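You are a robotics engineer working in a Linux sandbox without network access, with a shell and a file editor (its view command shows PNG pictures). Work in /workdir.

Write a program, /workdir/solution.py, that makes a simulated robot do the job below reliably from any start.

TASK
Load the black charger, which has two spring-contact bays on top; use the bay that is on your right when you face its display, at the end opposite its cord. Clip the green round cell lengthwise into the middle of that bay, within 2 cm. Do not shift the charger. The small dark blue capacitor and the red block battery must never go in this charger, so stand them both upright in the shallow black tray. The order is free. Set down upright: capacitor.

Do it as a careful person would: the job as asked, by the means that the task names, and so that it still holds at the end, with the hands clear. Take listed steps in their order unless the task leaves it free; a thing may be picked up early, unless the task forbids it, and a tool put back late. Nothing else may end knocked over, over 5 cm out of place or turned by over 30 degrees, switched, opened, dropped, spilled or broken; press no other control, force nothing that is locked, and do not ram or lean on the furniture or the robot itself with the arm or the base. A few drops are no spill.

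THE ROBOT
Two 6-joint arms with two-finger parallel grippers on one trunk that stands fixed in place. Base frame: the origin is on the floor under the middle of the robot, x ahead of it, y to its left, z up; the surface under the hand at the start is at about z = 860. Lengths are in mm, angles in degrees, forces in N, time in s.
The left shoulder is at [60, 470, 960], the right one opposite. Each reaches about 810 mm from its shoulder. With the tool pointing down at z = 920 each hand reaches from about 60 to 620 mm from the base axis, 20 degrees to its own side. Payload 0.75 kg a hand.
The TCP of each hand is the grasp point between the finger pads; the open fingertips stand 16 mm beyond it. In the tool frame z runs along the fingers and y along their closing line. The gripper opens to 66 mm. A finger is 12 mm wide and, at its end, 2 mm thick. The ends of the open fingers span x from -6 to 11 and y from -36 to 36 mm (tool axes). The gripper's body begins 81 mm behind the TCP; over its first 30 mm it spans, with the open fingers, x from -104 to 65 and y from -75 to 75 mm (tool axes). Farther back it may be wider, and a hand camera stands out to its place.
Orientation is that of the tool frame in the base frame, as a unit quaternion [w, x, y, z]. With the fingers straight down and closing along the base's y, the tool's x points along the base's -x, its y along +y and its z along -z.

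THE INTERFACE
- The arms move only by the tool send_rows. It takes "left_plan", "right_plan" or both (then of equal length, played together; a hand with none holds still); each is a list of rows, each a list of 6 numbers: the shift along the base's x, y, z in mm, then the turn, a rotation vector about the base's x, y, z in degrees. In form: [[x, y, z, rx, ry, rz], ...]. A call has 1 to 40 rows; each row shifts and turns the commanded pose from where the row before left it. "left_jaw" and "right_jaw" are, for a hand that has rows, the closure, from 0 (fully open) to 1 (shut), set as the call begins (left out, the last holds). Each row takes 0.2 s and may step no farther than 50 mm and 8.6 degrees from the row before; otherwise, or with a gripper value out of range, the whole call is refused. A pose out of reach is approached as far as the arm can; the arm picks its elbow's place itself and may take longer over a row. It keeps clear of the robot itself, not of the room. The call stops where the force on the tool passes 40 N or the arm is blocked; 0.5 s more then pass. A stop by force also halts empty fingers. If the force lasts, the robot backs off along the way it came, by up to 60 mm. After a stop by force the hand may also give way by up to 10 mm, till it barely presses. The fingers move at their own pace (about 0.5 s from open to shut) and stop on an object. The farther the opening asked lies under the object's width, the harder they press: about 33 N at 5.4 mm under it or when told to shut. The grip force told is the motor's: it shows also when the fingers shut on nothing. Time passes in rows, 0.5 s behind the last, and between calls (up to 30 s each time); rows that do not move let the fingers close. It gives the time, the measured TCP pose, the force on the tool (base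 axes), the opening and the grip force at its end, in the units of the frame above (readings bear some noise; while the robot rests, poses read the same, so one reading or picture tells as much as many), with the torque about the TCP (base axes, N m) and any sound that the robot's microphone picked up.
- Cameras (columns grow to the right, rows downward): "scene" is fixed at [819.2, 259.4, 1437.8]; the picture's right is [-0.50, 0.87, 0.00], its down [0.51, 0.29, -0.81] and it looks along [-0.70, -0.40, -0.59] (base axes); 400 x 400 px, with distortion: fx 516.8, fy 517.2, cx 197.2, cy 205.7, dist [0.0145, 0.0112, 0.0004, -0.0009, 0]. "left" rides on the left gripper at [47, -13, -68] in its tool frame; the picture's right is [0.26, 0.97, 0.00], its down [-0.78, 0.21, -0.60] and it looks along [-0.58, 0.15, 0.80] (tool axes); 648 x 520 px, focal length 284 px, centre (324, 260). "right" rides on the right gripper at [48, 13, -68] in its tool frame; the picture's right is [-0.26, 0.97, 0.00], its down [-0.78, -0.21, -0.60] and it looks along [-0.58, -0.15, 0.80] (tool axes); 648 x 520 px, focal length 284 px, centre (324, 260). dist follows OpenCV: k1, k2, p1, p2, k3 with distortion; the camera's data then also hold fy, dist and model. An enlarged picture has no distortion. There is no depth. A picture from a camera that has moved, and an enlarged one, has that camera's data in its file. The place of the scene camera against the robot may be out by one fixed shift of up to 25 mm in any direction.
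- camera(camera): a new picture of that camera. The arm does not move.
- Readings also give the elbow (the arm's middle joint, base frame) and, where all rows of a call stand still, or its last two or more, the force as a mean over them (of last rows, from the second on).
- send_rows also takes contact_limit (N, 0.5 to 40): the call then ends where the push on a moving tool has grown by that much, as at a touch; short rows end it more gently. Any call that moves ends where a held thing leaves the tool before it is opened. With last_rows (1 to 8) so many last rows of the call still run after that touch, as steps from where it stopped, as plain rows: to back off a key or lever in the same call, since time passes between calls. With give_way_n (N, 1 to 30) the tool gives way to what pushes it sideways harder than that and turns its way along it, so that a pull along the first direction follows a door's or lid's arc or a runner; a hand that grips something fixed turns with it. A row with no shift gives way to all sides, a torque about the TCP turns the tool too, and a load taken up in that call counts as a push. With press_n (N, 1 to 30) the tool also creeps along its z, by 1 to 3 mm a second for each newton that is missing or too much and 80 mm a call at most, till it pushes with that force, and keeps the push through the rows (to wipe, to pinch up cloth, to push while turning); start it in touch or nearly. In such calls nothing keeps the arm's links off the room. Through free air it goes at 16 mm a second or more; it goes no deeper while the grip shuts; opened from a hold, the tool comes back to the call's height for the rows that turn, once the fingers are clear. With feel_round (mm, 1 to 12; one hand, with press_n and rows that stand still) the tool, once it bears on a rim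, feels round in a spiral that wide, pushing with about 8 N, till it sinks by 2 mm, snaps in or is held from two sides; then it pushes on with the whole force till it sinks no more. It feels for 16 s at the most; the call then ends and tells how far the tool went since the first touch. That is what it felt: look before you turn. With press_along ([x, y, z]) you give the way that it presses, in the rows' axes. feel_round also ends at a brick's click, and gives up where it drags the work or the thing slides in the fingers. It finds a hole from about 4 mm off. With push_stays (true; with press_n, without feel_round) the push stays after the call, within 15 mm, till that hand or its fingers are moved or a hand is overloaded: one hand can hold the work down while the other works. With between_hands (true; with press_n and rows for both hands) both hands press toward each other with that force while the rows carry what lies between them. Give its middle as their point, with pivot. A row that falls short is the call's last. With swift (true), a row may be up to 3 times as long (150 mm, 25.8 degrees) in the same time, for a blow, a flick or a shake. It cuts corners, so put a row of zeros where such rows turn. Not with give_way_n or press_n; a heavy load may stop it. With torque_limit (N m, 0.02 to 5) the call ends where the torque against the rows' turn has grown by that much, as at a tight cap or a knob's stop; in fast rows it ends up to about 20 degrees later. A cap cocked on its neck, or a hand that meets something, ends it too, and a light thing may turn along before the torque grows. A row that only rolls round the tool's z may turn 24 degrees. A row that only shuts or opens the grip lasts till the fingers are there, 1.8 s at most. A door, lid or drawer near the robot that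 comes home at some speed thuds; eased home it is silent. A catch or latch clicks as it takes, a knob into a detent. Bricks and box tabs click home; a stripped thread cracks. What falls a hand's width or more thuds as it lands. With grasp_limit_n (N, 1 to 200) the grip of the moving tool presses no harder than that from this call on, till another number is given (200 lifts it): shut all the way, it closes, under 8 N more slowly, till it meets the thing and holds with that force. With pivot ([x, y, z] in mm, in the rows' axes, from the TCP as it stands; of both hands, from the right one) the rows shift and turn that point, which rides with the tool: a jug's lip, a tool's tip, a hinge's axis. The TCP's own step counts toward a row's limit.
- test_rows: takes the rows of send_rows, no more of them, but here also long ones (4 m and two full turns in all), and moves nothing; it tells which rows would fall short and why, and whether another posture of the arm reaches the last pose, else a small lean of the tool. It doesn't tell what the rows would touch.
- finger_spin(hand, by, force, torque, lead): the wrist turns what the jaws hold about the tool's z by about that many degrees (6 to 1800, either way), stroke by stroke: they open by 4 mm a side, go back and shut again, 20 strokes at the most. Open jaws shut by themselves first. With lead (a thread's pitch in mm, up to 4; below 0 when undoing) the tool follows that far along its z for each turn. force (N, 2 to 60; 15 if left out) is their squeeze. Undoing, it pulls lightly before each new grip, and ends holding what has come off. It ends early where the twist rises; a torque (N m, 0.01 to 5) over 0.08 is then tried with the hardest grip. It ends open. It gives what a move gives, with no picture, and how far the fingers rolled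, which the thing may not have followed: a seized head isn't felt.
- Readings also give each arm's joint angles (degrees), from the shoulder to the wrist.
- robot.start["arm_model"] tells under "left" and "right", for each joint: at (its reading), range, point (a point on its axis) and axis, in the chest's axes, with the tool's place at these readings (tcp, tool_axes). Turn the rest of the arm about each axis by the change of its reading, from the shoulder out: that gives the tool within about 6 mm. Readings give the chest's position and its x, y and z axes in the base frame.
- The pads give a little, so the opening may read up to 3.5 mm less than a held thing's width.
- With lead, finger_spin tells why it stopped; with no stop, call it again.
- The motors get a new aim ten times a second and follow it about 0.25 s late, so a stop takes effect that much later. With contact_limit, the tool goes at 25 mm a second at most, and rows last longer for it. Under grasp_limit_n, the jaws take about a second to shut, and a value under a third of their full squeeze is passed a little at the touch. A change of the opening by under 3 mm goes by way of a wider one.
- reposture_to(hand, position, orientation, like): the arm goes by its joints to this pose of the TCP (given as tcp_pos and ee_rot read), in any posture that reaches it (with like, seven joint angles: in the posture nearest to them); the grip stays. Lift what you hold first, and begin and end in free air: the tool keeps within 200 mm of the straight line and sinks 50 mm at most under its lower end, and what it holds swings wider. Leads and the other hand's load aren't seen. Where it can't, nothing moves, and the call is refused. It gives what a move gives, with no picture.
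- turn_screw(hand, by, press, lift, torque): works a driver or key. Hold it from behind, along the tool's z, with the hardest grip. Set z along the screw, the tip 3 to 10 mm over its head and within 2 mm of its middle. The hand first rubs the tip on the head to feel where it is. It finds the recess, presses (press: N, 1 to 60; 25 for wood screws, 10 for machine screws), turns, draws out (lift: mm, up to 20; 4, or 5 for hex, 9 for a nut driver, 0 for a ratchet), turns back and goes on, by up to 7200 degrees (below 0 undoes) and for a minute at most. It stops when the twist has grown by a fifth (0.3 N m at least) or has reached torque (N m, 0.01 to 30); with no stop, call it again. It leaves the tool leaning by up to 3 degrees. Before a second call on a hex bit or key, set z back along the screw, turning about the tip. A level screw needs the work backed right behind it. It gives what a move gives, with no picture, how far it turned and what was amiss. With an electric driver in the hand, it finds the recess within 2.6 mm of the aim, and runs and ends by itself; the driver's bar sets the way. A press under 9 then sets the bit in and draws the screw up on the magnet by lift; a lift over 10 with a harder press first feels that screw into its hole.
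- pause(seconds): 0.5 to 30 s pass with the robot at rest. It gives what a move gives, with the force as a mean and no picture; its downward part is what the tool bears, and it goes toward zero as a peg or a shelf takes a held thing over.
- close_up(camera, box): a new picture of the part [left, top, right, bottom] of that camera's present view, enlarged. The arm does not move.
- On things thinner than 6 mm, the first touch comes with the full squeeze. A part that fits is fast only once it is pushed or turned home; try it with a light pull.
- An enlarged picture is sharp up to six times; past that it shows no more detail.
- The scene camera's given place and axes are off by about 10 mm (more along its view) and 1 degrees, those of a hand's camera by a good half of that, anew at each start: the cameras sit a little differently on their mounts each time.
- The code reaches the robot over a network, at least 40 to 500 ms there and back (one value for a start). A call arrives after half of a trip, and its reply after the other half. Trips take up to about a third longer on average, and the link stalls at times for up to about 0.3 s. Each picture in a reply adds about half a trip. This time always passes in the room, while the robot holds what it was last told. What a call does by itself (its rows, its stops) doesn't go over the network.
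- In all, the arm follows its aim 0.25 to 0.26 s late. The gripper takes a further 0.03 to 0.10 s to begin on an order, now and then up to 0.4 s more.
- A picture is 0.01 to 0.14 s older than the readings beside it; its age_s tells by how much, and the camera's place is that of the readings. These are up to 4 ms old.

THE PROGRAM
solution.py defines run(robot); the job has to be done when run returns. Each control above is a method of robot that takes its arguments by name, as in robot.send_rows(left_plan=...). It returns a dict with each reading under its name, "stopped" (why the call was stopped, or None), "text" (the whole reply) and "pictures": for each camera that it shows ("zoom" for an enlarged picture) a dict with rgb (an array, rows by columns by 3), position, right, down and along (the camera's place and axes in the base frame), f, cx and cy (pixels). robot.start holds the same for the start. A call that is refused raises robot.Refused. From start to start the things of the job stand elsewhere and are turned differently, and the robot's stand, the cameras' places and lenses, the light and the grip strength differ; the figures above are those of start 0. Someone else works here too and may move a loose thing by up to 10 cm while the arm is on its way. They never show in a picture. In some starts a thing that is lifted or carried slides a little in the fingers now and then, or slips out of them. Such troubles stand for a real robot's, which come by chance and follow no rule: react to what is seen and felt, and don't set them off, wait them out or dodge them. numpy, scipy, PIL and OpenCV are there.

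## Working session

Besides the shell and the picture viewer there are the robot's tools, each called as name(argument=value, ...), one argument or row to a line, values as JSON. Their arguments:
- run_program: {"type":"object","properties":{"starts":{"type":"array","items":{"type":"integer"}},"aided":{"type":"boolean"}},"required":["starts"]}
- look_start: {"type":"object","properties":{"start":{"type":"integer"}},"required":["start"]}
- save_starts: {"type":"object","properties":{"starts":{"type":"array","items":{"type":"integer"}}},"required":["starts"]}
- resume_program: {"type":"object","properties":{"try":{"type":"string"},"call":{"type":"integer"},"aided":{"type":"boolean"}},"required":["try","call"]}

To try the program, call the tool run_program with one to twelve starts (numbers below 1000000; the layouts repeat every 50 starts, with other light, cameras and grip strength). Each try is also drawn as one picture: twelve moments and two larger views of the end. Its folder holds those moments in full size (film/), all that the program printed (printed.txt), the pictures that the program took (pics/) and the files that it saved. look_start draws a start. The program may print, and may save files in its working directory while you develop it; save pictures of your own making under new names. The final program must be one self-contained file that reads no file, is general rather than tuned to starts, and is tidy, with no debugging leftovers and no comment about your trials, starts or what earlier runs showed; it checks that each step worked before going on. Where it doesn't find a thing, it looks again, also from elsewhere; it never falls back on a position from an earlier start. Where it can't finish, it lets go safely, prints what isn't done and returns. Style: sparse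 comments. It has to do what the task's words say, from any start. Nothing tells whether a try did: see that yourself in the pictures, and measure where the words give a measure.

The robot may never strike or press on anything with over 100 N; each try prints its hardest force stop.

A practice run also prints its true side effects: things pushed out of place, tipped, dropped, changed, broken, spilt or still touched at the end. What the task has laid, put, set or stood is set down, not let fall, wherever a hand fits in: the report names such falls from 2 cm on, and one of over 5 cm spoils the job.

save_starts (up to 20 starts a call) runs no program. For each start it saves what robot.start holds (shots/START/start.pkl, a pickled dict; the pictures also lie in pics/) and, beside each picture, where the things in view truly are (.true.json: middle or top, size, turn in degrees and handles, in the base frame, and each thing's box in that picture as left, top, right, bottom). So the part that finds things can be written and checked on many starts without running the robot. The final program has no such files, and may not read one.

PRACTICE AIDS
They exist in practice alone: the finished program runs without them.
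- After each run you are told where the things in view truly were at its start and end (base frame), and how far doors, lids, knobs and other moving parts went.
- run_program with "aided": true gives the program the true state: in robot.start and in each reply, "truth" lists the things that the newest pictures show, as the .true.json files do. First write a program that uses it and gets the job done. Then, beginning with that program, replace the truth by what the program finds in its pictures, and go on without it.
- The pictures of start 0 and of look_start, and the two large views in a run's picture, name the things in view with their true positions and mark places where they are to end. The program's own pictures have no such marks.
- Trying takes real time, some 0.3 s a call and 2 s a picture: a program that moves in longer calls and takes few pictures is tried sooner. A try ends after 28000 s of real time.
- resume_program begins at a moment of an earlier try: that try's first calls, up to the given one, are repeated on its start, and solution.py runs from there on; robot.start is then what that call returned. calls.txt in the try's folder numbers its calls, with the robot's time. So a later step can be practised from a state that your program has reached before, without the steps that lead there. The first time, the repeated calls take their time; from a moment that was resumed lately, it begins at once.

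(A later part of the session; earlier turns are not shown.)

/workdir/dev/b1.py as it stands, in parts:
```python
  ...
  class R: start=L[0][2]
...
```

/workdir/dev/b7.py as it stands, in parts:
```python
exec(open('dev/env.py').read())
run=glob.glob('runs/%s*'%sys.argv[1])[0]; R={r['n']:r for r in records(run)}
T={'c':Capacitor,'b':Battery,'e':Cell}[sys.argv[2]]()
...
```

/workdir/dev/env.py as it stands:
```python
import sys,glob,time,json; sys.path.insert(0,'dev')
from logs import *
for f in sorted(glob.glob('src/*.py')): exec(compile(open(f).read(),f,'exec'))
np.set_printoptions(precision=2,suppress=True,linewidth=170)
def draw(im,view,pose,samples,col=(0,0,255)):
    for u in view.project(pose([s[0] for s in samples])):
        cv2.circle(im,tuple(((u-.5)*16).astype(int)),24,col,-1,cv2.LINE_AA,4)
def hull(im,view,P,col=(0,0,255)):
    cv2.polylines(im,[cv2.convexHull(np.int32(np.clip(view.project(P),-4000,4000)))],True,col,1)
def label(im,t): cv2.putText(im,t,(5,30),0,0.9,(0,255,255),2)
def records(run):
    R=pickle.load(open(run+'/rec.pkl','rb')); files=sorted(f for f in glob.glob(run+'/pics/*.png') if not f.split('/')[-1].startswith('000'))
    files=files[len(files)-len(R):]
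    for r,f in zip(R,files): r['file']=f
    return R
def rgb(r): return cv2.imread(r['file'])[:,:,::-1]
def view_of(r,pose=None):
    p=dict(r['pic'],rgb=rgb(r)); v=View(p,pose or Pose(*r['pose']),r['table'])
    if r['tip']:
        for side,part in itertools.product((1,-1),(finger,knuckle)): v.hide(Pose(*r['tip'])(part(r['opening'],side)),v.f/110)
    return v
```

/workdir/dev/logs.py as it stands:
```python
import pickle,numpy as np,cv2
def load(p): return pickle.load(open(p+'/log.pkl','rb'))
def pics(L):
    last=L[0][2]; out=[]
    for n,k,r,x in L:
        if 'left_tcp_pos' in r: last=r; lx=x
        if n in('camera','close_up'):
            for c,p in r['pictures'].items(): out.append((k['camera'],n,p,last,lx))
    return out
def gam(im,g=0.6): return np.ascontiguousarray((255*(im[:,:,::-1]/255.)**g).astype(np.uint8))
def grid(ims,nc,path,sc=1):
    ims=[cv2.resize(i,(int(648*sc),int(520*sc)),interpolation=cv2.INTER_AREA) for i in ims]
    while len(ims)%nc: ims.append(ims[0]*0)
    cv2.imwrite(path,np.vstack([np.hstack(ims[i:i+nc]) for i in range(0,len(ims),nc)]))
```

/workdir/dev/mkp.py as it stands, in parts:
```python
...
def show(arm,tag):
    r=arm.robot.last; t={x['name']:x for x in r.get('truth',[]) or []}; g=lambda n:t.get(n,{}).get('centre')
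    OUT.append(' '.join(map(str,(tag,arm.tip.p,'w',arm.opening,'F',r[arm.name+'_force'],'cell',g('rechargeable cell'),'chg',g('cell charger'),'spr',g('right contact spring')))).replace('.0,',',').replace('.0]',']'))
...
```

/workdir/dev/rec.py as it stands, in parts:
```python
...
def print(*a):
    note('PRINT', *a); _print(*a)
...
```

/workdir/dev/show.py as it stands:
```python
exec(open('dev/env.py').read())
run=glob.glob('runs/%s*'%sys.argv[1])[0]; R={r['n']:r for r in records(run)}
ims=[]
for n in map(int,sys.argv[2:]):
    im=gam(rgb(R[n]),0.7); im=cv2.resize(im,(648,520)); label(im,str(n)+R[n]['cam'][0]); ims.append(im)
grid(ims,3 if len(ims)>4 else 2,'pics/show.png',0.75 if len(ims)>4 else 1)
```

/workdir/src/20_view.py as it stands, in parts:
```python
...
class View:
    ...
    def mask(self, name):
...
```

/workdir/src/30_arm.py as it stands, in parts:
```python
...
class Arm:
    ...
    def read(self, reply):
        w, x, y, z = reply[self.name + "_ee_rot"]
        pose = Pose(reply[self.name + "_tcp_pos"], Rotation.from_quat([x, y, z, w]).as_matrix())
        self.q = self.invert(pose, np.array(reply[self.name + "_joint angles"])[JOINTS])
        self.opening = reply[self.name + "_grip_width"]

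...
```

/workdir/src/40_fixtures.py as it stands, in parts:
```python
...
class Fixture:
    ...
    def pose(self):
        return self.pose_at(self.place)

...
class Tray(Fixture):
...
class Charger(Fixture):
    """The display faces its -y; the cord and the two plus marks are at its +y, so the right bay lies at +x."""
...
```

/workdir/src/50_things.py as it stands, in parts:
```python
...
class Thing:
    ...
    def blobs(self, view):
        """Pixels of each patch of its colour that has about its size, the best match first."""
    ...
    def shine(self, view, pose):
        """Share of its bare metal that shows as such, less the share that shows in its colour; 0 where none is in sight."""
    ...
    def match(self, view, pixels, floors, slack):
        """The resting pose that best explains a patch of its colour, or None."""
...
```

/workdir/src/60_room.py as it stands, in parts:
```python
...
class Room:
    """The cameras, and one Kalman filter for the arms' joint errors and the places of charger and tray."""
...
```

```bash
cd /workdir && python3 dev/show.py 023_start1/ 69 83 88 93 96 99 2>&1 | tail -3; for s in 9 5 15; do echo ==== $s; awk '/^PLAN.* cell /{f=1} f' runs/023_start$s/notes.txt | grep -v "battery False\|capacitor False\|^learn\|^route" | cut -c1-150 | head -75; done
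```

```text
                                                                   ~~~~~~~^^^^^
  File "<string>", line 12, in records
FileNotFoundError: [Errno 2] No such file or directory: 'runs/023_start1/film/rec.pkl'
==== 9
PLAN 52 cell right open 30 [ 397.9 -117.   863.1] y-91 p40 r0 bay cost 8.9
spot 55 right cell True [ 399.9 -118.8  867.2] z [0. 1. 0.] err [7.9 0.2 0.2]
spot 58 right cell True [ 398.8 -119.5  865. ] z [0. 1. 0.] err [ 6.8 -0.5 -2. ]
settle 60 [ 0.4  0.   1.5  1.3 -0.8 -0.4] F [-10.5  -7.3   0.8]
settle 62 [-0.4 -0.9  0.2  0.7  0.1  0.6] F [-2.4 -3.7  2.8]
grip 63 12.5 28.6 [ 399.2 -118.   863. ] y-91 p39 r0
hold 66 share 1.00 50 [-0.3 -0.1 -1.8] z [45.2 -0.2 35.2] err [ 6.2 -0.4 -2.5] w 12.5
hold 71 share 0.92 46 [-0.3 -0.1 -1.9] z [45.  -0.2 35.4] err [ 4.9 -2.9 -1.5] w 12.5
settle 72 [-0.2  0.5  0.  -0.  -0.1  0.1] F [1.6 2.7 5.7]
LAY 73 model [16.5  0.7  8.1] true [16.  1. 29.] [898.0, 927.0]
    ~ 74 rechargeable cell 496 1 908 yaw 3.0 tilt 18
grip 74 17.5 0.0 [500.7  -0.6 907.7] y-81 p22 r14
spot 80 right cell True [500.8  -1.1 906.4] z [ 0.   1.  -0.2] err [ 4.8 -2.1 -1.6]
not yet 80 cell [16.5  0.9  3.9] [  1.   55.9 -12.3] true [16.  1. 25.] [894.0, 922.0]
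PRESS 80 right [500.4   2.4 911.1] y-85 p29 r9 stretch 562
spot 85 right cell True [500.6  -1.4 906.9] z [ 0.   1.  -0.2] err [ 4.6 -2.4 -1.1]
settle 87 [ 0.5  0.4  1.3  0.  -0.5 -0.2] F [-17.5 -14.9  -3.1]
    ~ 88 rechargeable cell 497 0 904 yaw 1.0 tilt 4
    ~ 88 spring 498 -27 903 yaw None tilt None
    ~ 89 spring 498 -26 903 yaw None tilt None
push 89 [ 0.   1.2 -4. ] [499.  -10.1 908.8] [ 0.3 -1.1  6.7] w 8.4 true [16.  1. 20.]
  STOP 90 stopped in row 3 (right hand): the held thing left the tool; the commanded pose is now the measured one
PRINT TROUBLE 90 the right hand was stopped: stopped in row 3 (right hand): the held thing left the tool; the commanded pose is
LAY 91 model [16.3  0.6  4.4] true [16.  1. 20.] [896.0, 910.0]
grip 92 15.5 0.1 [498.9  -8.9 909.7] y-85 p30 r9
spot 98 right cell True [500.9  -0.9 901.8] z [ 0.  1. -0.] err [ 4.9 -1.9 -1.2]
not yet 98 cell [16.1  0.8 -0.7] [ 0.9 57.3 -0.8] true [16.  1. 20.] [896.0, 910.0]
PRESS 98 right [500.9   2.7 911.1] y-85 p29 r9 stretch 562
spot 103 right cell True [499.4  -3.4 903.1] z [ 0.  1. -0.] err [ 3.4 -4.4  0.1]
settle 104 [ 0.1 -0.2  1.3  0.4  0.1 -0.2] F [-16.2 -14.5  -1.8]
push 106 [ 0.   1.2 -4. ] [498.8 -10.3 909.3] [11.   8.  11.2] w 7.5 true [16.  1. 20.]
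HOME True [499.9 -12.4 911.1]
settle 111 [ 0.7 -0.1  1.3  0.4 -0.6 -0.2] F [-18.9 -16.9  -4. ]
push 113 [-0.  -1.2 -4. ] [499.8  13.6 910.6] [ 8.4  8.2 -0.7] w 7.3 true [16.  1. 20.]
HOME True [500.3  15.6 911.1]
spot 120 right cell True [500.3  -2.2 902.7] z [ 0.  1. -0.] err [ 4.3 -3.2 -0.3]
spot 124 right cell True [500.4  -1.8 902.3] z [ 0.  1. -0.] err [ 4.4 -2.8 -0.7]
ARRIVED 124 cell [16.2  0.6 -0.2] [ 0.7 57.3 -1.7] true [16.  1. 20.] [896.0, 910.0]
PRINT NOT done: the battery in the tray
PRINT NOT done: the capacitor in the tray
PRINT NOT done: the cell in the charger
END 125 164.3
==== 5
PLAN 52 cell right open 30 [ 324.8 -138.2  863.1] y93 p-30 r-4 bay cost 6.9
spot 55 right cell True [ 324.4 -137.7  869. ] z [-0.  1.  0.] err [6.4 2.3 2. ]
spot 56 right battery True [298.1 217.5 881.5] z [-0. -0.  1.] err [ 3.1 19.5 -2.5]
spot 60 right cell True [ 323.1 -138.2  866.2] z [-0.  1. -0.] err [ 5.1  1.8 -0.8]
settle 62 [ 0.6 -0.5  0.8  0.9 -0.3 -0.3] F [-5.  -4.8  0.8]
settle 65 [-0.7  0.8  0.9 -0.6 -0.5  0.2] F [-1.9 -0.6  5.2]
grip 66 12.7 27.0 [ 325.4 -138.3  863.1] y89 p-30 r0
hold 69 share 1.00 36 [-1.8  0.  -2.4] z [-49.3   0.3  29.2] err [ 5.5  1.5 -1.1] w 12.7
hold 74 share 0.97 35 [-1.9 -0.1 -2.1] z [-49.6   0.3  28.8] err [ 2.9 -5.6 -0.9] w 12.7
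settle 76 [ 0.6 -0.2  0.4  0.1  0.   0.2] F [ 9.1 10.5 -3.5]
LAY 77 model [18.3 -1.3  9.9] true [19. -3. 30.] [899.0, 927.0]
    ~ 78 rechargeable cell 449 -3 909 yaw 0.0 tilt 16
grip 78 18.0 0.1 [450.3  -8.3 906.7] y94 p-15 r-9
    ~ 79 spring 447 -26 903 yaw None tilt None
spot 84 right cell True [449.2  -9.4 909.2] z [ 0.   0.9 -0.3] err [ 2.2 -6.4  0.2]
not yet 84 cell [16.5 -3.6  6.7] [  2.3  54.3 -18. ] true [17. -3. 26.] [895.0, 923.0]
PRESS 84 right [449.6  -1.1 910.4] y91 p-19 r-4 stretch 563
spot 89 right cell True [449.2  -9.  909.9] z [ 0.   1.  -0.3] err [ 2.2 -6.   0.9]
settle 92 [-0.  -0.8 -0.3 -0.6  0.2  0. ] F [19.6 18.4  1.1]
push 94 [-0.   1.2 -4. ] [448.9 -11.8 918. ] [-2.6 -2.4 10.2] w 9.7 true [17. -3. 26.]
push 95 [-0.   2.1 -7. ] [448.2 -10.8 917. ] [ 1.4  0.  13.9] w 10.4 true [17. -2. 26.]
push 96 [ -0.   3. -10.] [447.8 -10.6 916.9] [-4.3 -6.4 13.4] w 10.4 true [16. -2. 26.]
    ~ 97 spring 447 -27 903 yaw None tilt None
push 97 [ -0.    3.9 -13. ] [447.3 -10.6 916.4] [ -6.9 -10.3  15. ] w 10.4 true [16. -2. 26.]
    ~ 98 spring 440 -27 903 yaw None tilt None
    ~ 98 CHARGER 424 0 883 yaw -3.0 tilt 0
  STOP 98 stopped in row 2 (right hand): the held thing left the tool; the commanded pose is now the measured one
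PRINT TROUBLE 98 the right hand was stopped: stopped in row 2 (right hand): the held thing left the tool; the commanded pose is
    ~ 99 spring 441 -27 903 yaw None tilt None
    ~ 99 CHARGER 424 1 883 yaw -2.0 tilt 0
    ~ 100 spring 443 -23 903 yaw None tilt None
    ~ 100 CHARGER 426 2 883 yaw -1.0 tilt 0
HOME False [449.6 -15.  910.4]
settle 102 [ 0.1 -0.1 -0.5 -0.2 -0.2 -0.1] F [-12.5 -14.9  -1.9]
    ~ 103 spring 445 -22 903 yaw None tilt None
    ~ 103 CHARGER 427 3 883 yaw 0.0 tilt 0
push 104 [ 0.  -1.2 -4. ] [450.3  15.1 912.9] [ 5.5  6.6 12.4] w 12.2 true [21. 23. 29.]
push 105 [ 0.  -2.1 -7. ] [449.1  12.6 910.3] [ 1.2  4.  14.2] w 12.2 true [19. 21. 28.]
    ~ 106 CHARGER 428 3 883 yaw 0.0 tilt 0
HOME True [449.5  13.  910.4]
    ~ 108 rechargeable cell 428 9 910 yaw -153.0 tilt 119
spot 112 right cell True [431.3   5.3 908.9] z [-0.4  0.9 -0. ] err [ 3.3 -3.7 -1.1]
PRINT TROUBLE 112 the cell doesn't show in the bay
spot 117 right cell True [430.9   4.8 909. ] z [-0.4  0.9 -0. ] err [ 2.9 -4.2 -1. ]
not yet 117 cell [0.1 6.7 6.5] [-25.4  51.3  -0.6] true [ 0.  6. 27.] [900.0, 919.0]
PLAN 117 cell left open 30 [431.5   3.9 906.2] y-64 p-20 r2 bay cost 3.8
spot 121 left cell True [431.9   4.3 908.8] z [-0.5  0.9  0. ] err [ 3.9 -4.7 -1.2]
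spot 124 left cell True [430.5   3.7 908.4] z [-0.4  0.9  0. ] err [ 2.5 -5.3 -1.6]
settle 127 [ 0.1 -0.1  0.5 -1.2  1.4 -0.5] F [-9.6 11.8 -1.1]
settle 131 [ 0.6 -0.4  0.5 -0.3 -0.7  0.1] F [-15.   16.3  -3.2]
grip 132 12.6 26.9 [431.    2.8 905. ] y-63 p-18 r0
hold 135 share 0.94 29 [-0.7  0.1 -2.8] z [ 54.3  -0.1 -18.3] err [ 2.2 -6.5 -2.7] w 12.6
hold 140 share 0.91 29 [-0.4  0.  -3.2] z [ 54.2  -0.3 -18.4] err [ 2.  -4.  -0.2] w 12.6
settle 141 [-0.1 -0.4 -0.6  0.  -0.1  0.2] F [ 2.2 -2.5  5. ]
LAY 142 model [16.4 -0.7  8.3] true [16.  0. 29.] [897.0, 927.0]
    ~ 143 rechargeable cell 444 2 909 yaw 155.0 tilt 119
grip 143 17.7 0.1 [445.5  -3.  906.9] y-89 p-32 r0
spot 149 left cell True [446.   -0.9 909.6] z [-0.   1.  -0.3] err [ 2.  -3.9  0.6]
not yet 149 cell [16.2  0.4  7.1] [ -0.4  55.5 -14.3] true [16.  0. 26.] [893.0, 925.0]
PRESS 149 left [447.2  -5.6 911.2] y-89 p-30 r0 stretch 551
spot 154 left cell True [444.8   0.1 909.7] z [-0.   1.  -0.2] err [ 0.8 -2.9  0.7]
settle 156 [-0.   0.1  0.6 -0.5 -0.2  0.1] F [-17.2  18.1  -2.8]
    ~ 157 spring 445 -23 903 yaw None tilt None
push 158 [-0.   1.2 -4. ] [447.9 -20.9 917.3] [-0.5  0.9 10.7] w 11.3 true [17. -2. 26.]
    ~ 159 spring 445 -22 903 yaw None tilt None
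push 159 [-0.   2.1 -7. ] [447.7 -19.9 917.2] [ 13.4 -15.3  19.8] w 11.2 true [17. -1. 26.]
    ~ 160 rechargeable cell 445 4 903 yaw -180.0 tilt 151
    ~ 160 spring 445 -23 903 yaw None tilt None
  STOP 160 stopped in row 2 (left hand): the held thing left the tool; the commanded pose is now the measured one
PRINT TROUBLE 160 the left hand was stopped: stopped in row 2 (left hand): the held thing left the tool; the commanded pose is n
HOME True [446.6 -19.2 911.2]
settle 163 [0.1 0.5 0.3 0.  0.1 0.2] F [ 17.8 -18.3   0.4]
push 165 [ 0.  -1.2 -4. ] [447.    9.4 910.4] [ 5.5 -3.9 10.6] w 7.3 true [17.  1. 20.]
    ~ 167 spring 446 -23 903 yaw None tilt None
HOME True [446.6   8.8 911.2]
==== 15
PLAN 50 cell left open 30 [326.1 -68.4 861. ] y-89 p-19 r0 bay cost 5.0
spot 54 left cell True [328.1 -69.4 867. ] z [-0.  1.  0.] err [ 7.1  0.6 -0. ]
spot 57 left cell True [327.7 -68.3 865.6] z [-0.  1.  0.] err [ 6.7  1.7 -1.4]
settle 57 [-1.3  0.3 -0.2 -0.   0.  -0.2] F [-10.5  18.   -0.6]
settle 58 [-0.3  0.4 -0.4 -0.1 -0.  -0. ] F [-9.3 18.   0.8]
grip 59 12.8 31.2 [327.5 -70.6 863.6] y-90 p-20 r0
hold 62 share 1.00 37 [ 0.5 -0.  -2.7] z [ 53.9  -0.  -19.5] err [ 6.6  0.8 -1.4] w 12.8
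hold 67 share 0.97 35 [ 0.6 -0.  -3. ] z [ 53.9  -0.1 -19.6] err [ 6.5  3.4 -0.5] w 12.8
settle 72 [ 0.4  0.   0.   0.9 -0.2  0.1] F [ 23.1 -18.    0.2]
LAY 73 model [18.   0.8  8.3] true [18.  1. 28.] [898.0, 925.0]
    ~ 74 rechargeable cell 498 1 908 yaw 0.0 tilt 13
grip 74 17.5 0.1 [504.3   2.3 908.3] y-92 p-34 r5
spot 80 left cell True [504.7  -9.6 910. ] z [ 0. -1. -0.] err [  6.7 -10.6   2. ]
not yet 80 cell [ 18.  -12.3   7.5] [  2.  -57.3  -0.8] true [18.  1. 25.] [895.0, 920.0]
PLAN 80 cell right open 30 [505.   -9.1 908.8] y97 p-19 r-16 bench cost 14.6
spot 84 right cell True [503.3   3.9 906.5] z [ 0.   1.  -0.2] err [ 5.3  2.9 -1.5]
PLAN 84 cell left open 30 [503.3   3.5 906.1] y-89 p-43 r-1 bay cost 9.2
spot 88 left cell True [503.6  -6.8 909.7] z [-0.  -1.   0.1] err [ 5.6 -7.8  1.7]
PLAN 88 cell right open 30 [503.8  -6.5 909.2] y97 p-23 r-13 bench cost 15.4
spot 92 right cell True [503.4   3.8 907.2] z [ 0.   1.  -0.2] err [ 5.4  2.8 -0.8]
PLAN 92 cell left open 30 [503.4   3.  906.1] y88 p33 r-2 bay cost 8.5
spot 96 left cell True [504.    5.4 908.6] z [ 0.   1.  -0.2] err [6.  4.4 0.6]
spot 97 left capacitor True [434.9 104.7 871.7] z [0. 0. 1.] err [ 5.9  3.7 -3.3]
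spot 100 left cell True [503.4   4.8 906.6] z [ 0.   1.  -0.2] err [ 5.4  3.8 -1.4]
settle 101 [ 0.1 -0.7  0.2  0.   0.6 -0.2] F [-19.5  14.4  -2.5]
settle 103 [-0.2  0.4 -0.5  0.3 -0.2  0.1] F [-5.5  5.2  2.1]
    ~ 104 spring 498 -26 903 yaw None tilt None
grip 104 12.6 30.7 [502.4   3.8 905.7] y87 p31 r-2
    ~ 105 spring 498 -25 903 yaw None tilt None
    ~ 105 CHARGER 480 1 883 yaw 1.0 tilt 0
hold 107 share 1.00 56 [-0.2  0.1 -0.9] z [-54.5  -0.7 -17.8] err [ 5.6  3.7 -2. ] w 12.6
hold 112 share 1.00 56 [-0.2  0.1 -0.9] z [-54.3  -0.7 -18.2] err [ 5.8  3.4 -1.6] w 12.6
settle 114 [ 0.  -0.5  0.7  0.  -0.   0.1] F [-19.9  15.5  -2.3]
LAY 115 model [17.3  0.4  4.7] true [18.  0. 25.] [895.0, 921.0]
    ~ 116 spring 494 -24 903 yaw None tilt None
    ~ 116 CHARGER 477 1 883 yaw 0.0 tilt 0
grip 116 17.5 0.0 [504.    5.2 906.6] y90 p32 r-4
    ~ 117 spring 493 -24 903 yaw None tilt None
    ~ 117 CHARGER 475 2 883 yaw 0.0 tilt 0
spot 122 left cell True [501.3   6.4 907.8] z [-0.1  1.  -0.2] err [ 5.3  4.4 -0.2]
not yet 122 cell [19.6  0.8  5.3] [-5.2 56.2 -9.8] true [21.  0. 25.] [895.0, 921.0]
PRESS 122 left [497.9   1.2 911.1] y85 p29 r-10 stretch 558
spot 127 left cell True [500.7   5.9 906.7] z [-0.1  1.  -0.2] err [ 4.7  3.9 -1.3]
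settle 128 [ 0.3 -0.8  0.4 -0.1 -0.  -0.1] F [-18.9  17.7  -2.5]
    ~ 129 rechargeable cell 493 2 903 yaw 1.0 tilt 20
    ~ 129 spring 493 -25 903 yaw None tilt None
    ~ 129 CHARGER 475 1 883 yaw 0.0 tilt 0
    ~ 130 CHARGER 475 2 883 yaw 0.0 tilt 0
push 130 [-0.   1.2 -4. ] [497.8 -13.9 910.9] [ 2.3 -2.7 10.5] w 4.8 true [19.  0. 20.]
    ~ 131 spring 493 -24 903 yaw None tilt None
HOME True [497.4 -13.  911.1]
settle 133 [-0.1  0.1 -0.2 -0.1  0.   0.1] F [ 19.9 -19.2   0.1]
    ~ 135 spring 493 -25 903 yaw None tilt None
push 135 [ 0.  -1.2 -4. ] [497.9  15.2 910.6] [ 9.2 -6.  11.7] w 7.1 true [19.  0. 20.]
    ~ 136 CHARGER 476 2 883 yaw 0.0 tilt 0
HOME True [497.   15.  911.1]
spot 142 left cell True [499.    5.6 905.7] z [-0.   1.   0.1] err [4.  3.6 2.7]
spot 146 left cell True [499.1   5.6 905.8] z [-0.   1.   0.1] err [4.1 3.6 2.8]
not yet 146 cell [18.8  1.1  3.3] [-1.  57.2  3.9] true [19.  0. 20.] [893.0, 913.0]
PRESS 146 left [496.4   0.1 911.1] y84 p29 r-10 stretch 558
spot 151 left cell True [498.9   7.4 905.5] z [-0.   1.   0.1] err [3.9 5.4 2.5]
settle 152 [-0.9  0.4  0.4 -0.1  0.  -0.2] F [-15.6  13.9  -0.9]
    ~ 154 CHARGER 476 1 883 yaw 0.0 tilt 0
push 154 [ 0.  -1.2 -4. ] [496.1  13.8 910.7] [-2.   3.5  7.2] w 9.2 true [19.  1. 20.]
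    ~ 155 spring 493 -26 903 yaw None tilt None
HOME True [496.3  14.7 911.1]
settle 157 [ 0.6 -0.7  1.  -0.1 -0.1  0.3] F [-18.9  17.6  -3.2]
push 159 [-0.   1.2 -4. ] [495.5 -15.5 910.8] [ 15.4 -16.5  13.8] w 9.3 true [19.  0. 20.]
HOME True [496.5 -13.3 911.1]
spot 166 left cell True [499.8   6.3 905.3] z [-0.   1.   0.1] err [4.8 5.3 2.3]
spot 170 left cell True [499.8   6.1 905.5] z [-0.   1.   0.1] err [4.8 5.1 2.5]
ARRIVED 170 cell [18.7  1.   3. ] [-0.9 57.1  4.3] true [19.  0. 20.] [893.0, 913.0]
PRINT NOT done: the battery in the tray
PRINT NOT done: the capacitor in the tray
PRINT NOT done: the cell in the charger
```

View /workdir/pics/show.png

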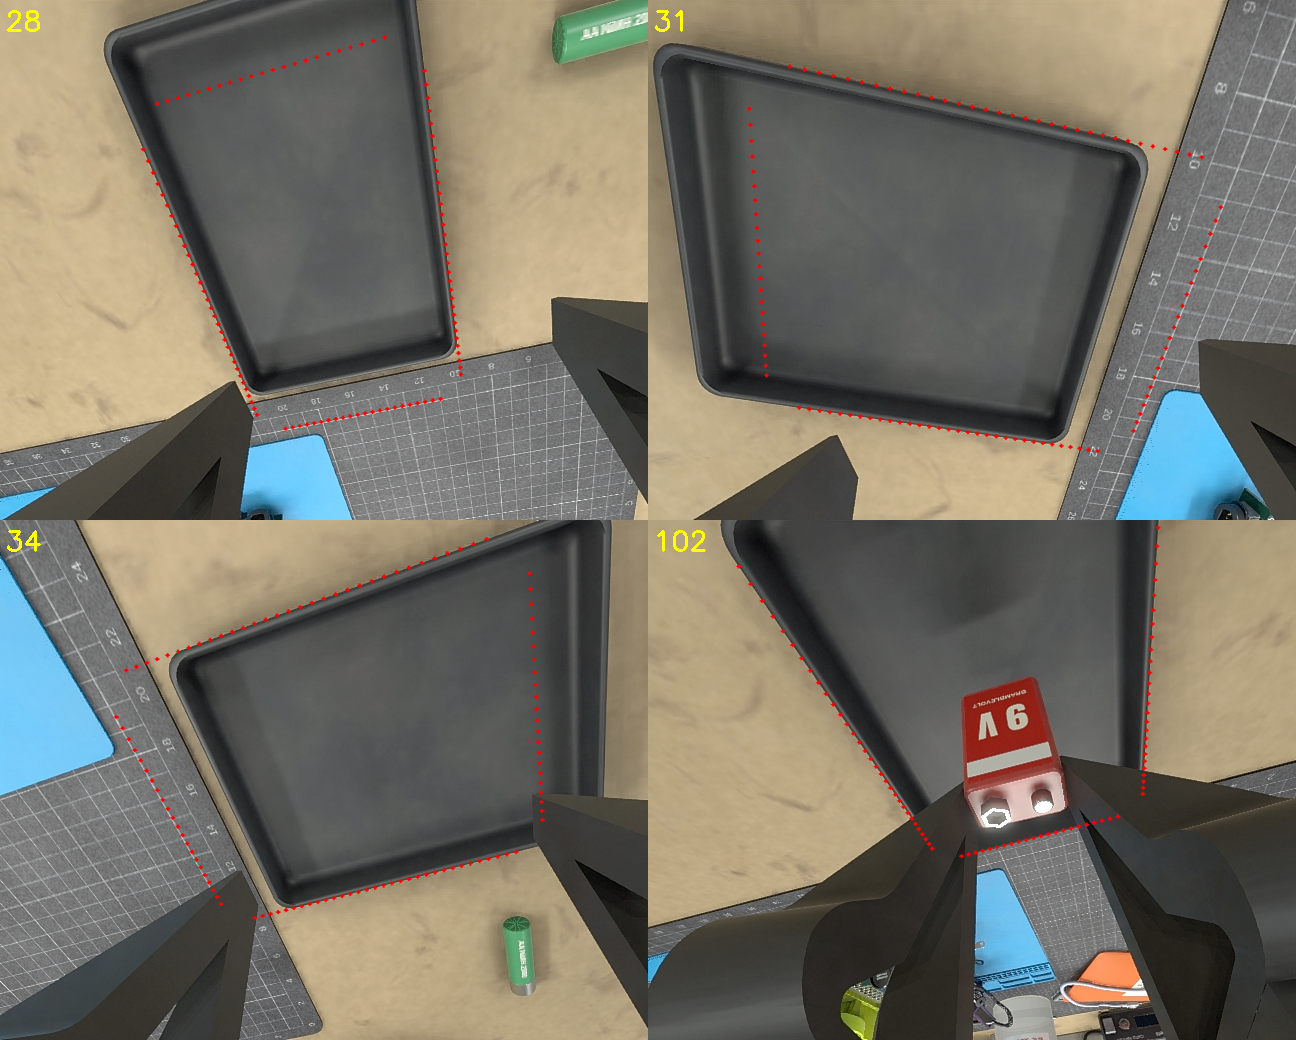

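```bash
cd /workdir && cat dev/env.py; cat dev/b7.py; sed -i "s#glob.glob('runs/%s\*'%sys.argv\[1\])\[0\]#sorted(glob.glob('runs/%s*'%sys.argv[1]))[0]#" dev/show.py; python3 dev/show.py 023_start1 69 83 88 93 96 99 2>&1 | tail -3
```

```text
import sys,glob,time,json; sys.path.insert(0,'dev')
from logs import *
for f in sorted(glob.glob('src/*.py')): exec(compile(open(f).read(),f,'exec'))
np.set_printoptions(precision=2,suppress=True,linewidth=170)
def draw(im,view,pose,samples,col=(0,0,255)):
    for u in view.project(pose([s[0] for s in samples])):
        cv2.circle(im,tuple(((u-.5)*16).astype(int)),24,col,-1,cv2.LINE_AA,4)
def hull(im,view,P,col=(0,0,255)):
    cv2.polylines(im,[cv2.convexHull(np.int32(np.clip(view.project(P),-4000,4000)))],True,col,1)
def label(im,t): cv2.putText(im,t,(5,30),0,0.9,(0,255,255),2)
def records(run):
    R=pickle.load(open(run+'/rec.pkl','rb')); files=sorted(f for f in glob.glob(run+'/pics/*.png') if not f.split('/')[-1].startswith('000'))
    files=files[len(files)-len(R):]
    for r,f in zip(R,files): r['file']=f
    return R
def rgb(r): return cv2.imread(r['file'])[:,:,::-1]
def view_of(r,pose=None):
    p=dict(r['pic'],rgb=rgb(r)); v=View(p,pose or Pose(*r['pose']),r['table'])
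    if r['tip']:
        for side,part in itertools.product((1,-1),(finger,knuckle)): v.hide(Pose(*r['tip'])(part(r['opening'],side)),v.f/110)
    return v
exec(open('dev/env.py').read())
run=glob.glob('runs/%s*'%sys.argv[1])[0]; R={r['n']:r for r in records(run)}
T={'c':Capacitor,'b':Battery,'e':Cell}[sys.argv[2]]()
ims=[]
_fe=fit_edges
def fit_edges(view,guess,*a,**k):
    f=_fe(view,guess,*a,**k); print('   guess',guess.p,guess.R[:,2],'fit',f.pose.p,f.pose.R[:,2],'%.2f'%f.share,f.count); return f
for n in map(int,sys.argv[3:]):
    v=view_of(R[n]); im=gam(rgb(R[n]),0.7); m=v.mask(T.colour); im[m]=im[m]//2+np.uint8([0,100,0])
    for b in T.blobs(v)[:1]:
        p=T.match(v,b,[TABLE],np.array([1,1,1,.3,.3,.3])); print(n,None if p is None else (p.p,p.R[:,2]))
        if p is not None: hull(im,v,p(T.paint))
    label(im,str(n)); ims.append(im)
grid(ims,3,'pics/show.png',0.7)
```

View /workdir/pics/show.png

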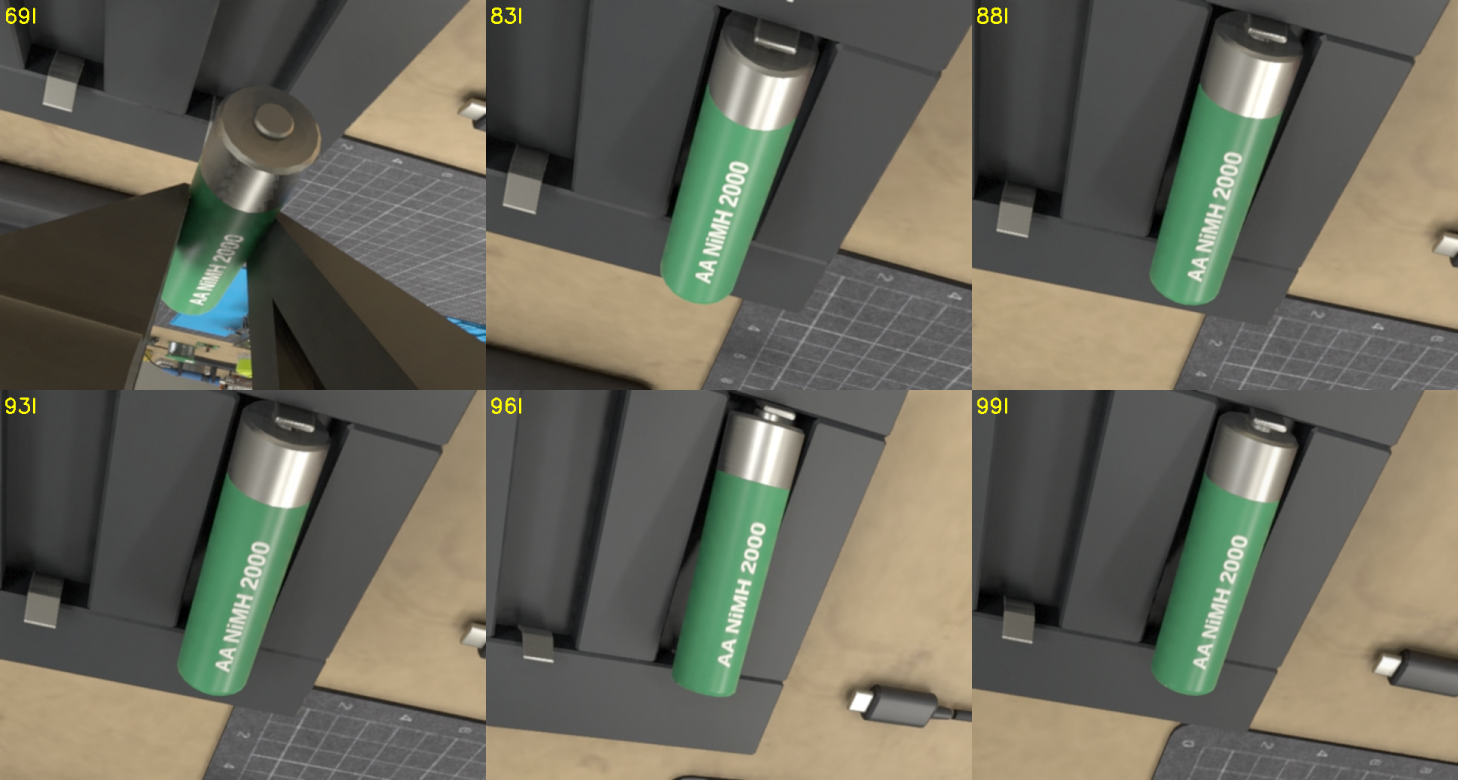

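```bash
cd /workdir && cat > dev/b7.py <<'E'
exec(open('dev/env.py').read())
run=sorted(glob.glob('runs/%s*'%sys.argv[1]))[0]; R={r['n']:r for r in records(run)}
T={'c':Capacitor,'b':Battery,'e':Cell}[sys.argv[2]]()
ims=[]
_fe=fit_edges
def fit_edges(view,guess,*a,**k):
    f=_fe(view,guess,*a,**k); print('   guess',guess.p,guess.R[:,2],'fit',f.pose.p,f.pose.R[:,2],'%.2f'%f.share,f.count,'shine %.2f'%T.shine(view,f.pose)); return f
room=Room.__new__(Room); room.charger,room.tray=Charger(),Tray(); room.charger.known=room.tray.known=True
for n in map(int,sys.argv[3:]):
    v=view_of(R[n]); im=gam(rgb(R[n]),0.7); m=v.mask(T.colour); im[m]=im[m]//2+np.uint8([0,100,0])
    room.charger.place,room.tray.place=R[n]['state'][24:27],R[n]['state'][27:30]
    for b in T.blobs(v)[:1]:
        floors=room.floors(v,b.mean(axis=0)); askew=np.array([0,0,3,8,8,0])*(room.charger.floor in floors)
        p=T.match(v,b,floors,np.array([1,1,1,.3,.3,.3])+askew); print(n,None if p is None else (p.p,p.R[:,2]))
        if p is not None: hull(im,v,p(T.paint))
    label(im,str(n)); ims.append(im)
grid(ims,3,'pics/show.png',0.7)
E
python3 dev/b7.py 023_start1 e 83 88 96; python3 dev/b7.py 023_start15 e 80 142
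```

```text
   guess [498.84  31.93 909.5 ] [-0. -1.  0.] fit [498.78  36.83 911.11] [-0.01 -0.99  0.16] 0.81 51 shine -0.70
   guess [498.84  42.28 909.5 ] [0. 1. 0.] fit [498.75  43.31 911.14] [-0.01  1.    0.01] 0.77 41 shine -0.53
   guess [499.41  24.59 904.5 ] [-0. -1.  0.] fit [498.85  36.1  910.65] [-0.01 -0.99  0.17] 0.82 53 shine -0.70
   guess [499.44  34.87 904.5 ] [0. 1. 0.] fit [498.97  42.03 909.26] [-0.    1.   -0.04] 0.78 45 shine -0.70
   guess [499.91  35.34 904.5 ] [0.26 0.97 0.  ] fit [499.11  40.88 908.01] [ 0.    1.   -0.07] 0.77 46 shine -0.70
83 (array([498.75,  43.31, 911.14]), array([-0.01,  1.  ,  0.01]))
   guess [497.74  44.45 909.5 ] [0. 1. 0.] fit [497.48  44.87 910.8 ] [-0.02  1.    0.02] 0.77 49 shine -0.70
   guess [497.75  34.09 909.5 ] [-0. -1.  0.] fit [497.83  34.06 910.09] [ 0.03 -1.   -0.03] 0.84 52 shine -0.70
   guess [498.73  29.06 904.5 ] [-0. -1.  0.] fit [497.94  33.34 909.5 ] [ 0.02 -1.   -0.02] 0.86 56 shine -0.70
   guess [498.74  39.42 904.5 ] [0. 1. 0.] fit [498.07  42.26 907.83] [-0.02  1.   -0.03] 0.71 46 shine -0.70
   guess [498.31  44.86 909.5 ] [0.26 0.97 0.  ] fit [497.48  44.86 910.8 ] [-0.02  1.    0.02] 0.77 49 shine -0.70
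88 (array([497.94,  33.34, 909.5 ]), array([ 0.02, -1.  , -0.02]))
   guess [497.36  45.31 909.5 ] [0. 1. 0.] fit [497.33  46.35 908.89] [ 0.    0.98 -0.18] 1.00 83 shine 0.59
   guess [499.47  43.27 904.5 ] [0. 1. 0.] fit [497.41  46.28 908.75] [ 0.    0.98 -0.18] 1.00 82 shine 0.73
   guess [497.39  34.83 909.5 ] [-0. -1.  0.] fit [497.83  35.18 909.62] [-0.05 -0.96  0.29] 1.00 83 shine -0.70
   guess [499.46  32.88 904.5 ] [-0. -1.  0.] fit [497.99  35.02 909.26] [-0.04 -0.96  0.27] 1.00 83 shine -0.70
   guess [496.61  44.78 909.5 ] [-0.26  0.97  0.  ] fit [497.3   46.41 909.03] [ 0.    0.98 -0.18] 1.00 82 shine 0.73
96 (array([497.41,  46.28, 908.75]), array([ 0.  ,  0.98, -0.18]))
   guess [504.4   -9.47 909.5 ] [-0. -1.  0.] fit [504.68  -9.55 910.01] [ 0.03 -1.   -0.01] 0.87 54 shine -0.70
   guess [504.42   0.8  909.5 ] [0. 1. 0.] fit [504.24   1.1  910.61] [-0.03  1.    0.01] 0.78 49 shine -0.70
   guess [505.48  -4.47 904.5 ] [0. 1. 0.] fit [504.78  -1.05 908.07] [-0.03  1.   -0.03] 0.74 46 shine -0.70
   guess [505.46 -14.78 904.5 ] [-0. -1.  0.] fit [504.98 -12.01 908.91] [ 0.05 -1.   -0.07] 0.83 49 shine -0.70
   guess [504.08   0.65 909.5 ] [-0.26  0.97  0.  ] fit [504.24   1.68 910.48] [-0.03  1.   -0.02] 0.75 48 shine -0.70
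80 (array([504.68,  -9.55, 910.01]), array([ 0.03, -1.  , -0.01]))
   guess [499.09   4.74 904.5 ] [0. 1. 0.] fit [499.04   5.64 905.77] [-0.02  1.    0.06] 1.00 79 shine 0.73
   guess [498.48   6.23 909.5 ] [0. 1. 0.] fit [499.     5.74 906.08] [-0.02  1.    0.07] 1.00 79 shine 0.73
   guess [498.48  -4.27 909.5 ] [-0. -1.  0.] fit [499.05  -3.88 906.62] [ 0.01 -1.   -0.02] 0.82 66 shine 0.59
   guess [499.15  -5.77 904.5 ] [-0. -1.  0.] fit [499.13  -4.19 905.9 ] [ 0.01 -1.   -0.02] 0.83 68 shine 0.44
   guess [500.24  -5.63 904.5 ] [ 0.26 -0.97  0.  ] fit [499.69  -6.68 901.91] [ 0.05 -0.96 -0.27] 0.86 67 shine -0.03
142 (array([499.04,   5.64, 905.77]), array([-0.02,  1.  ,  0.06]))
```

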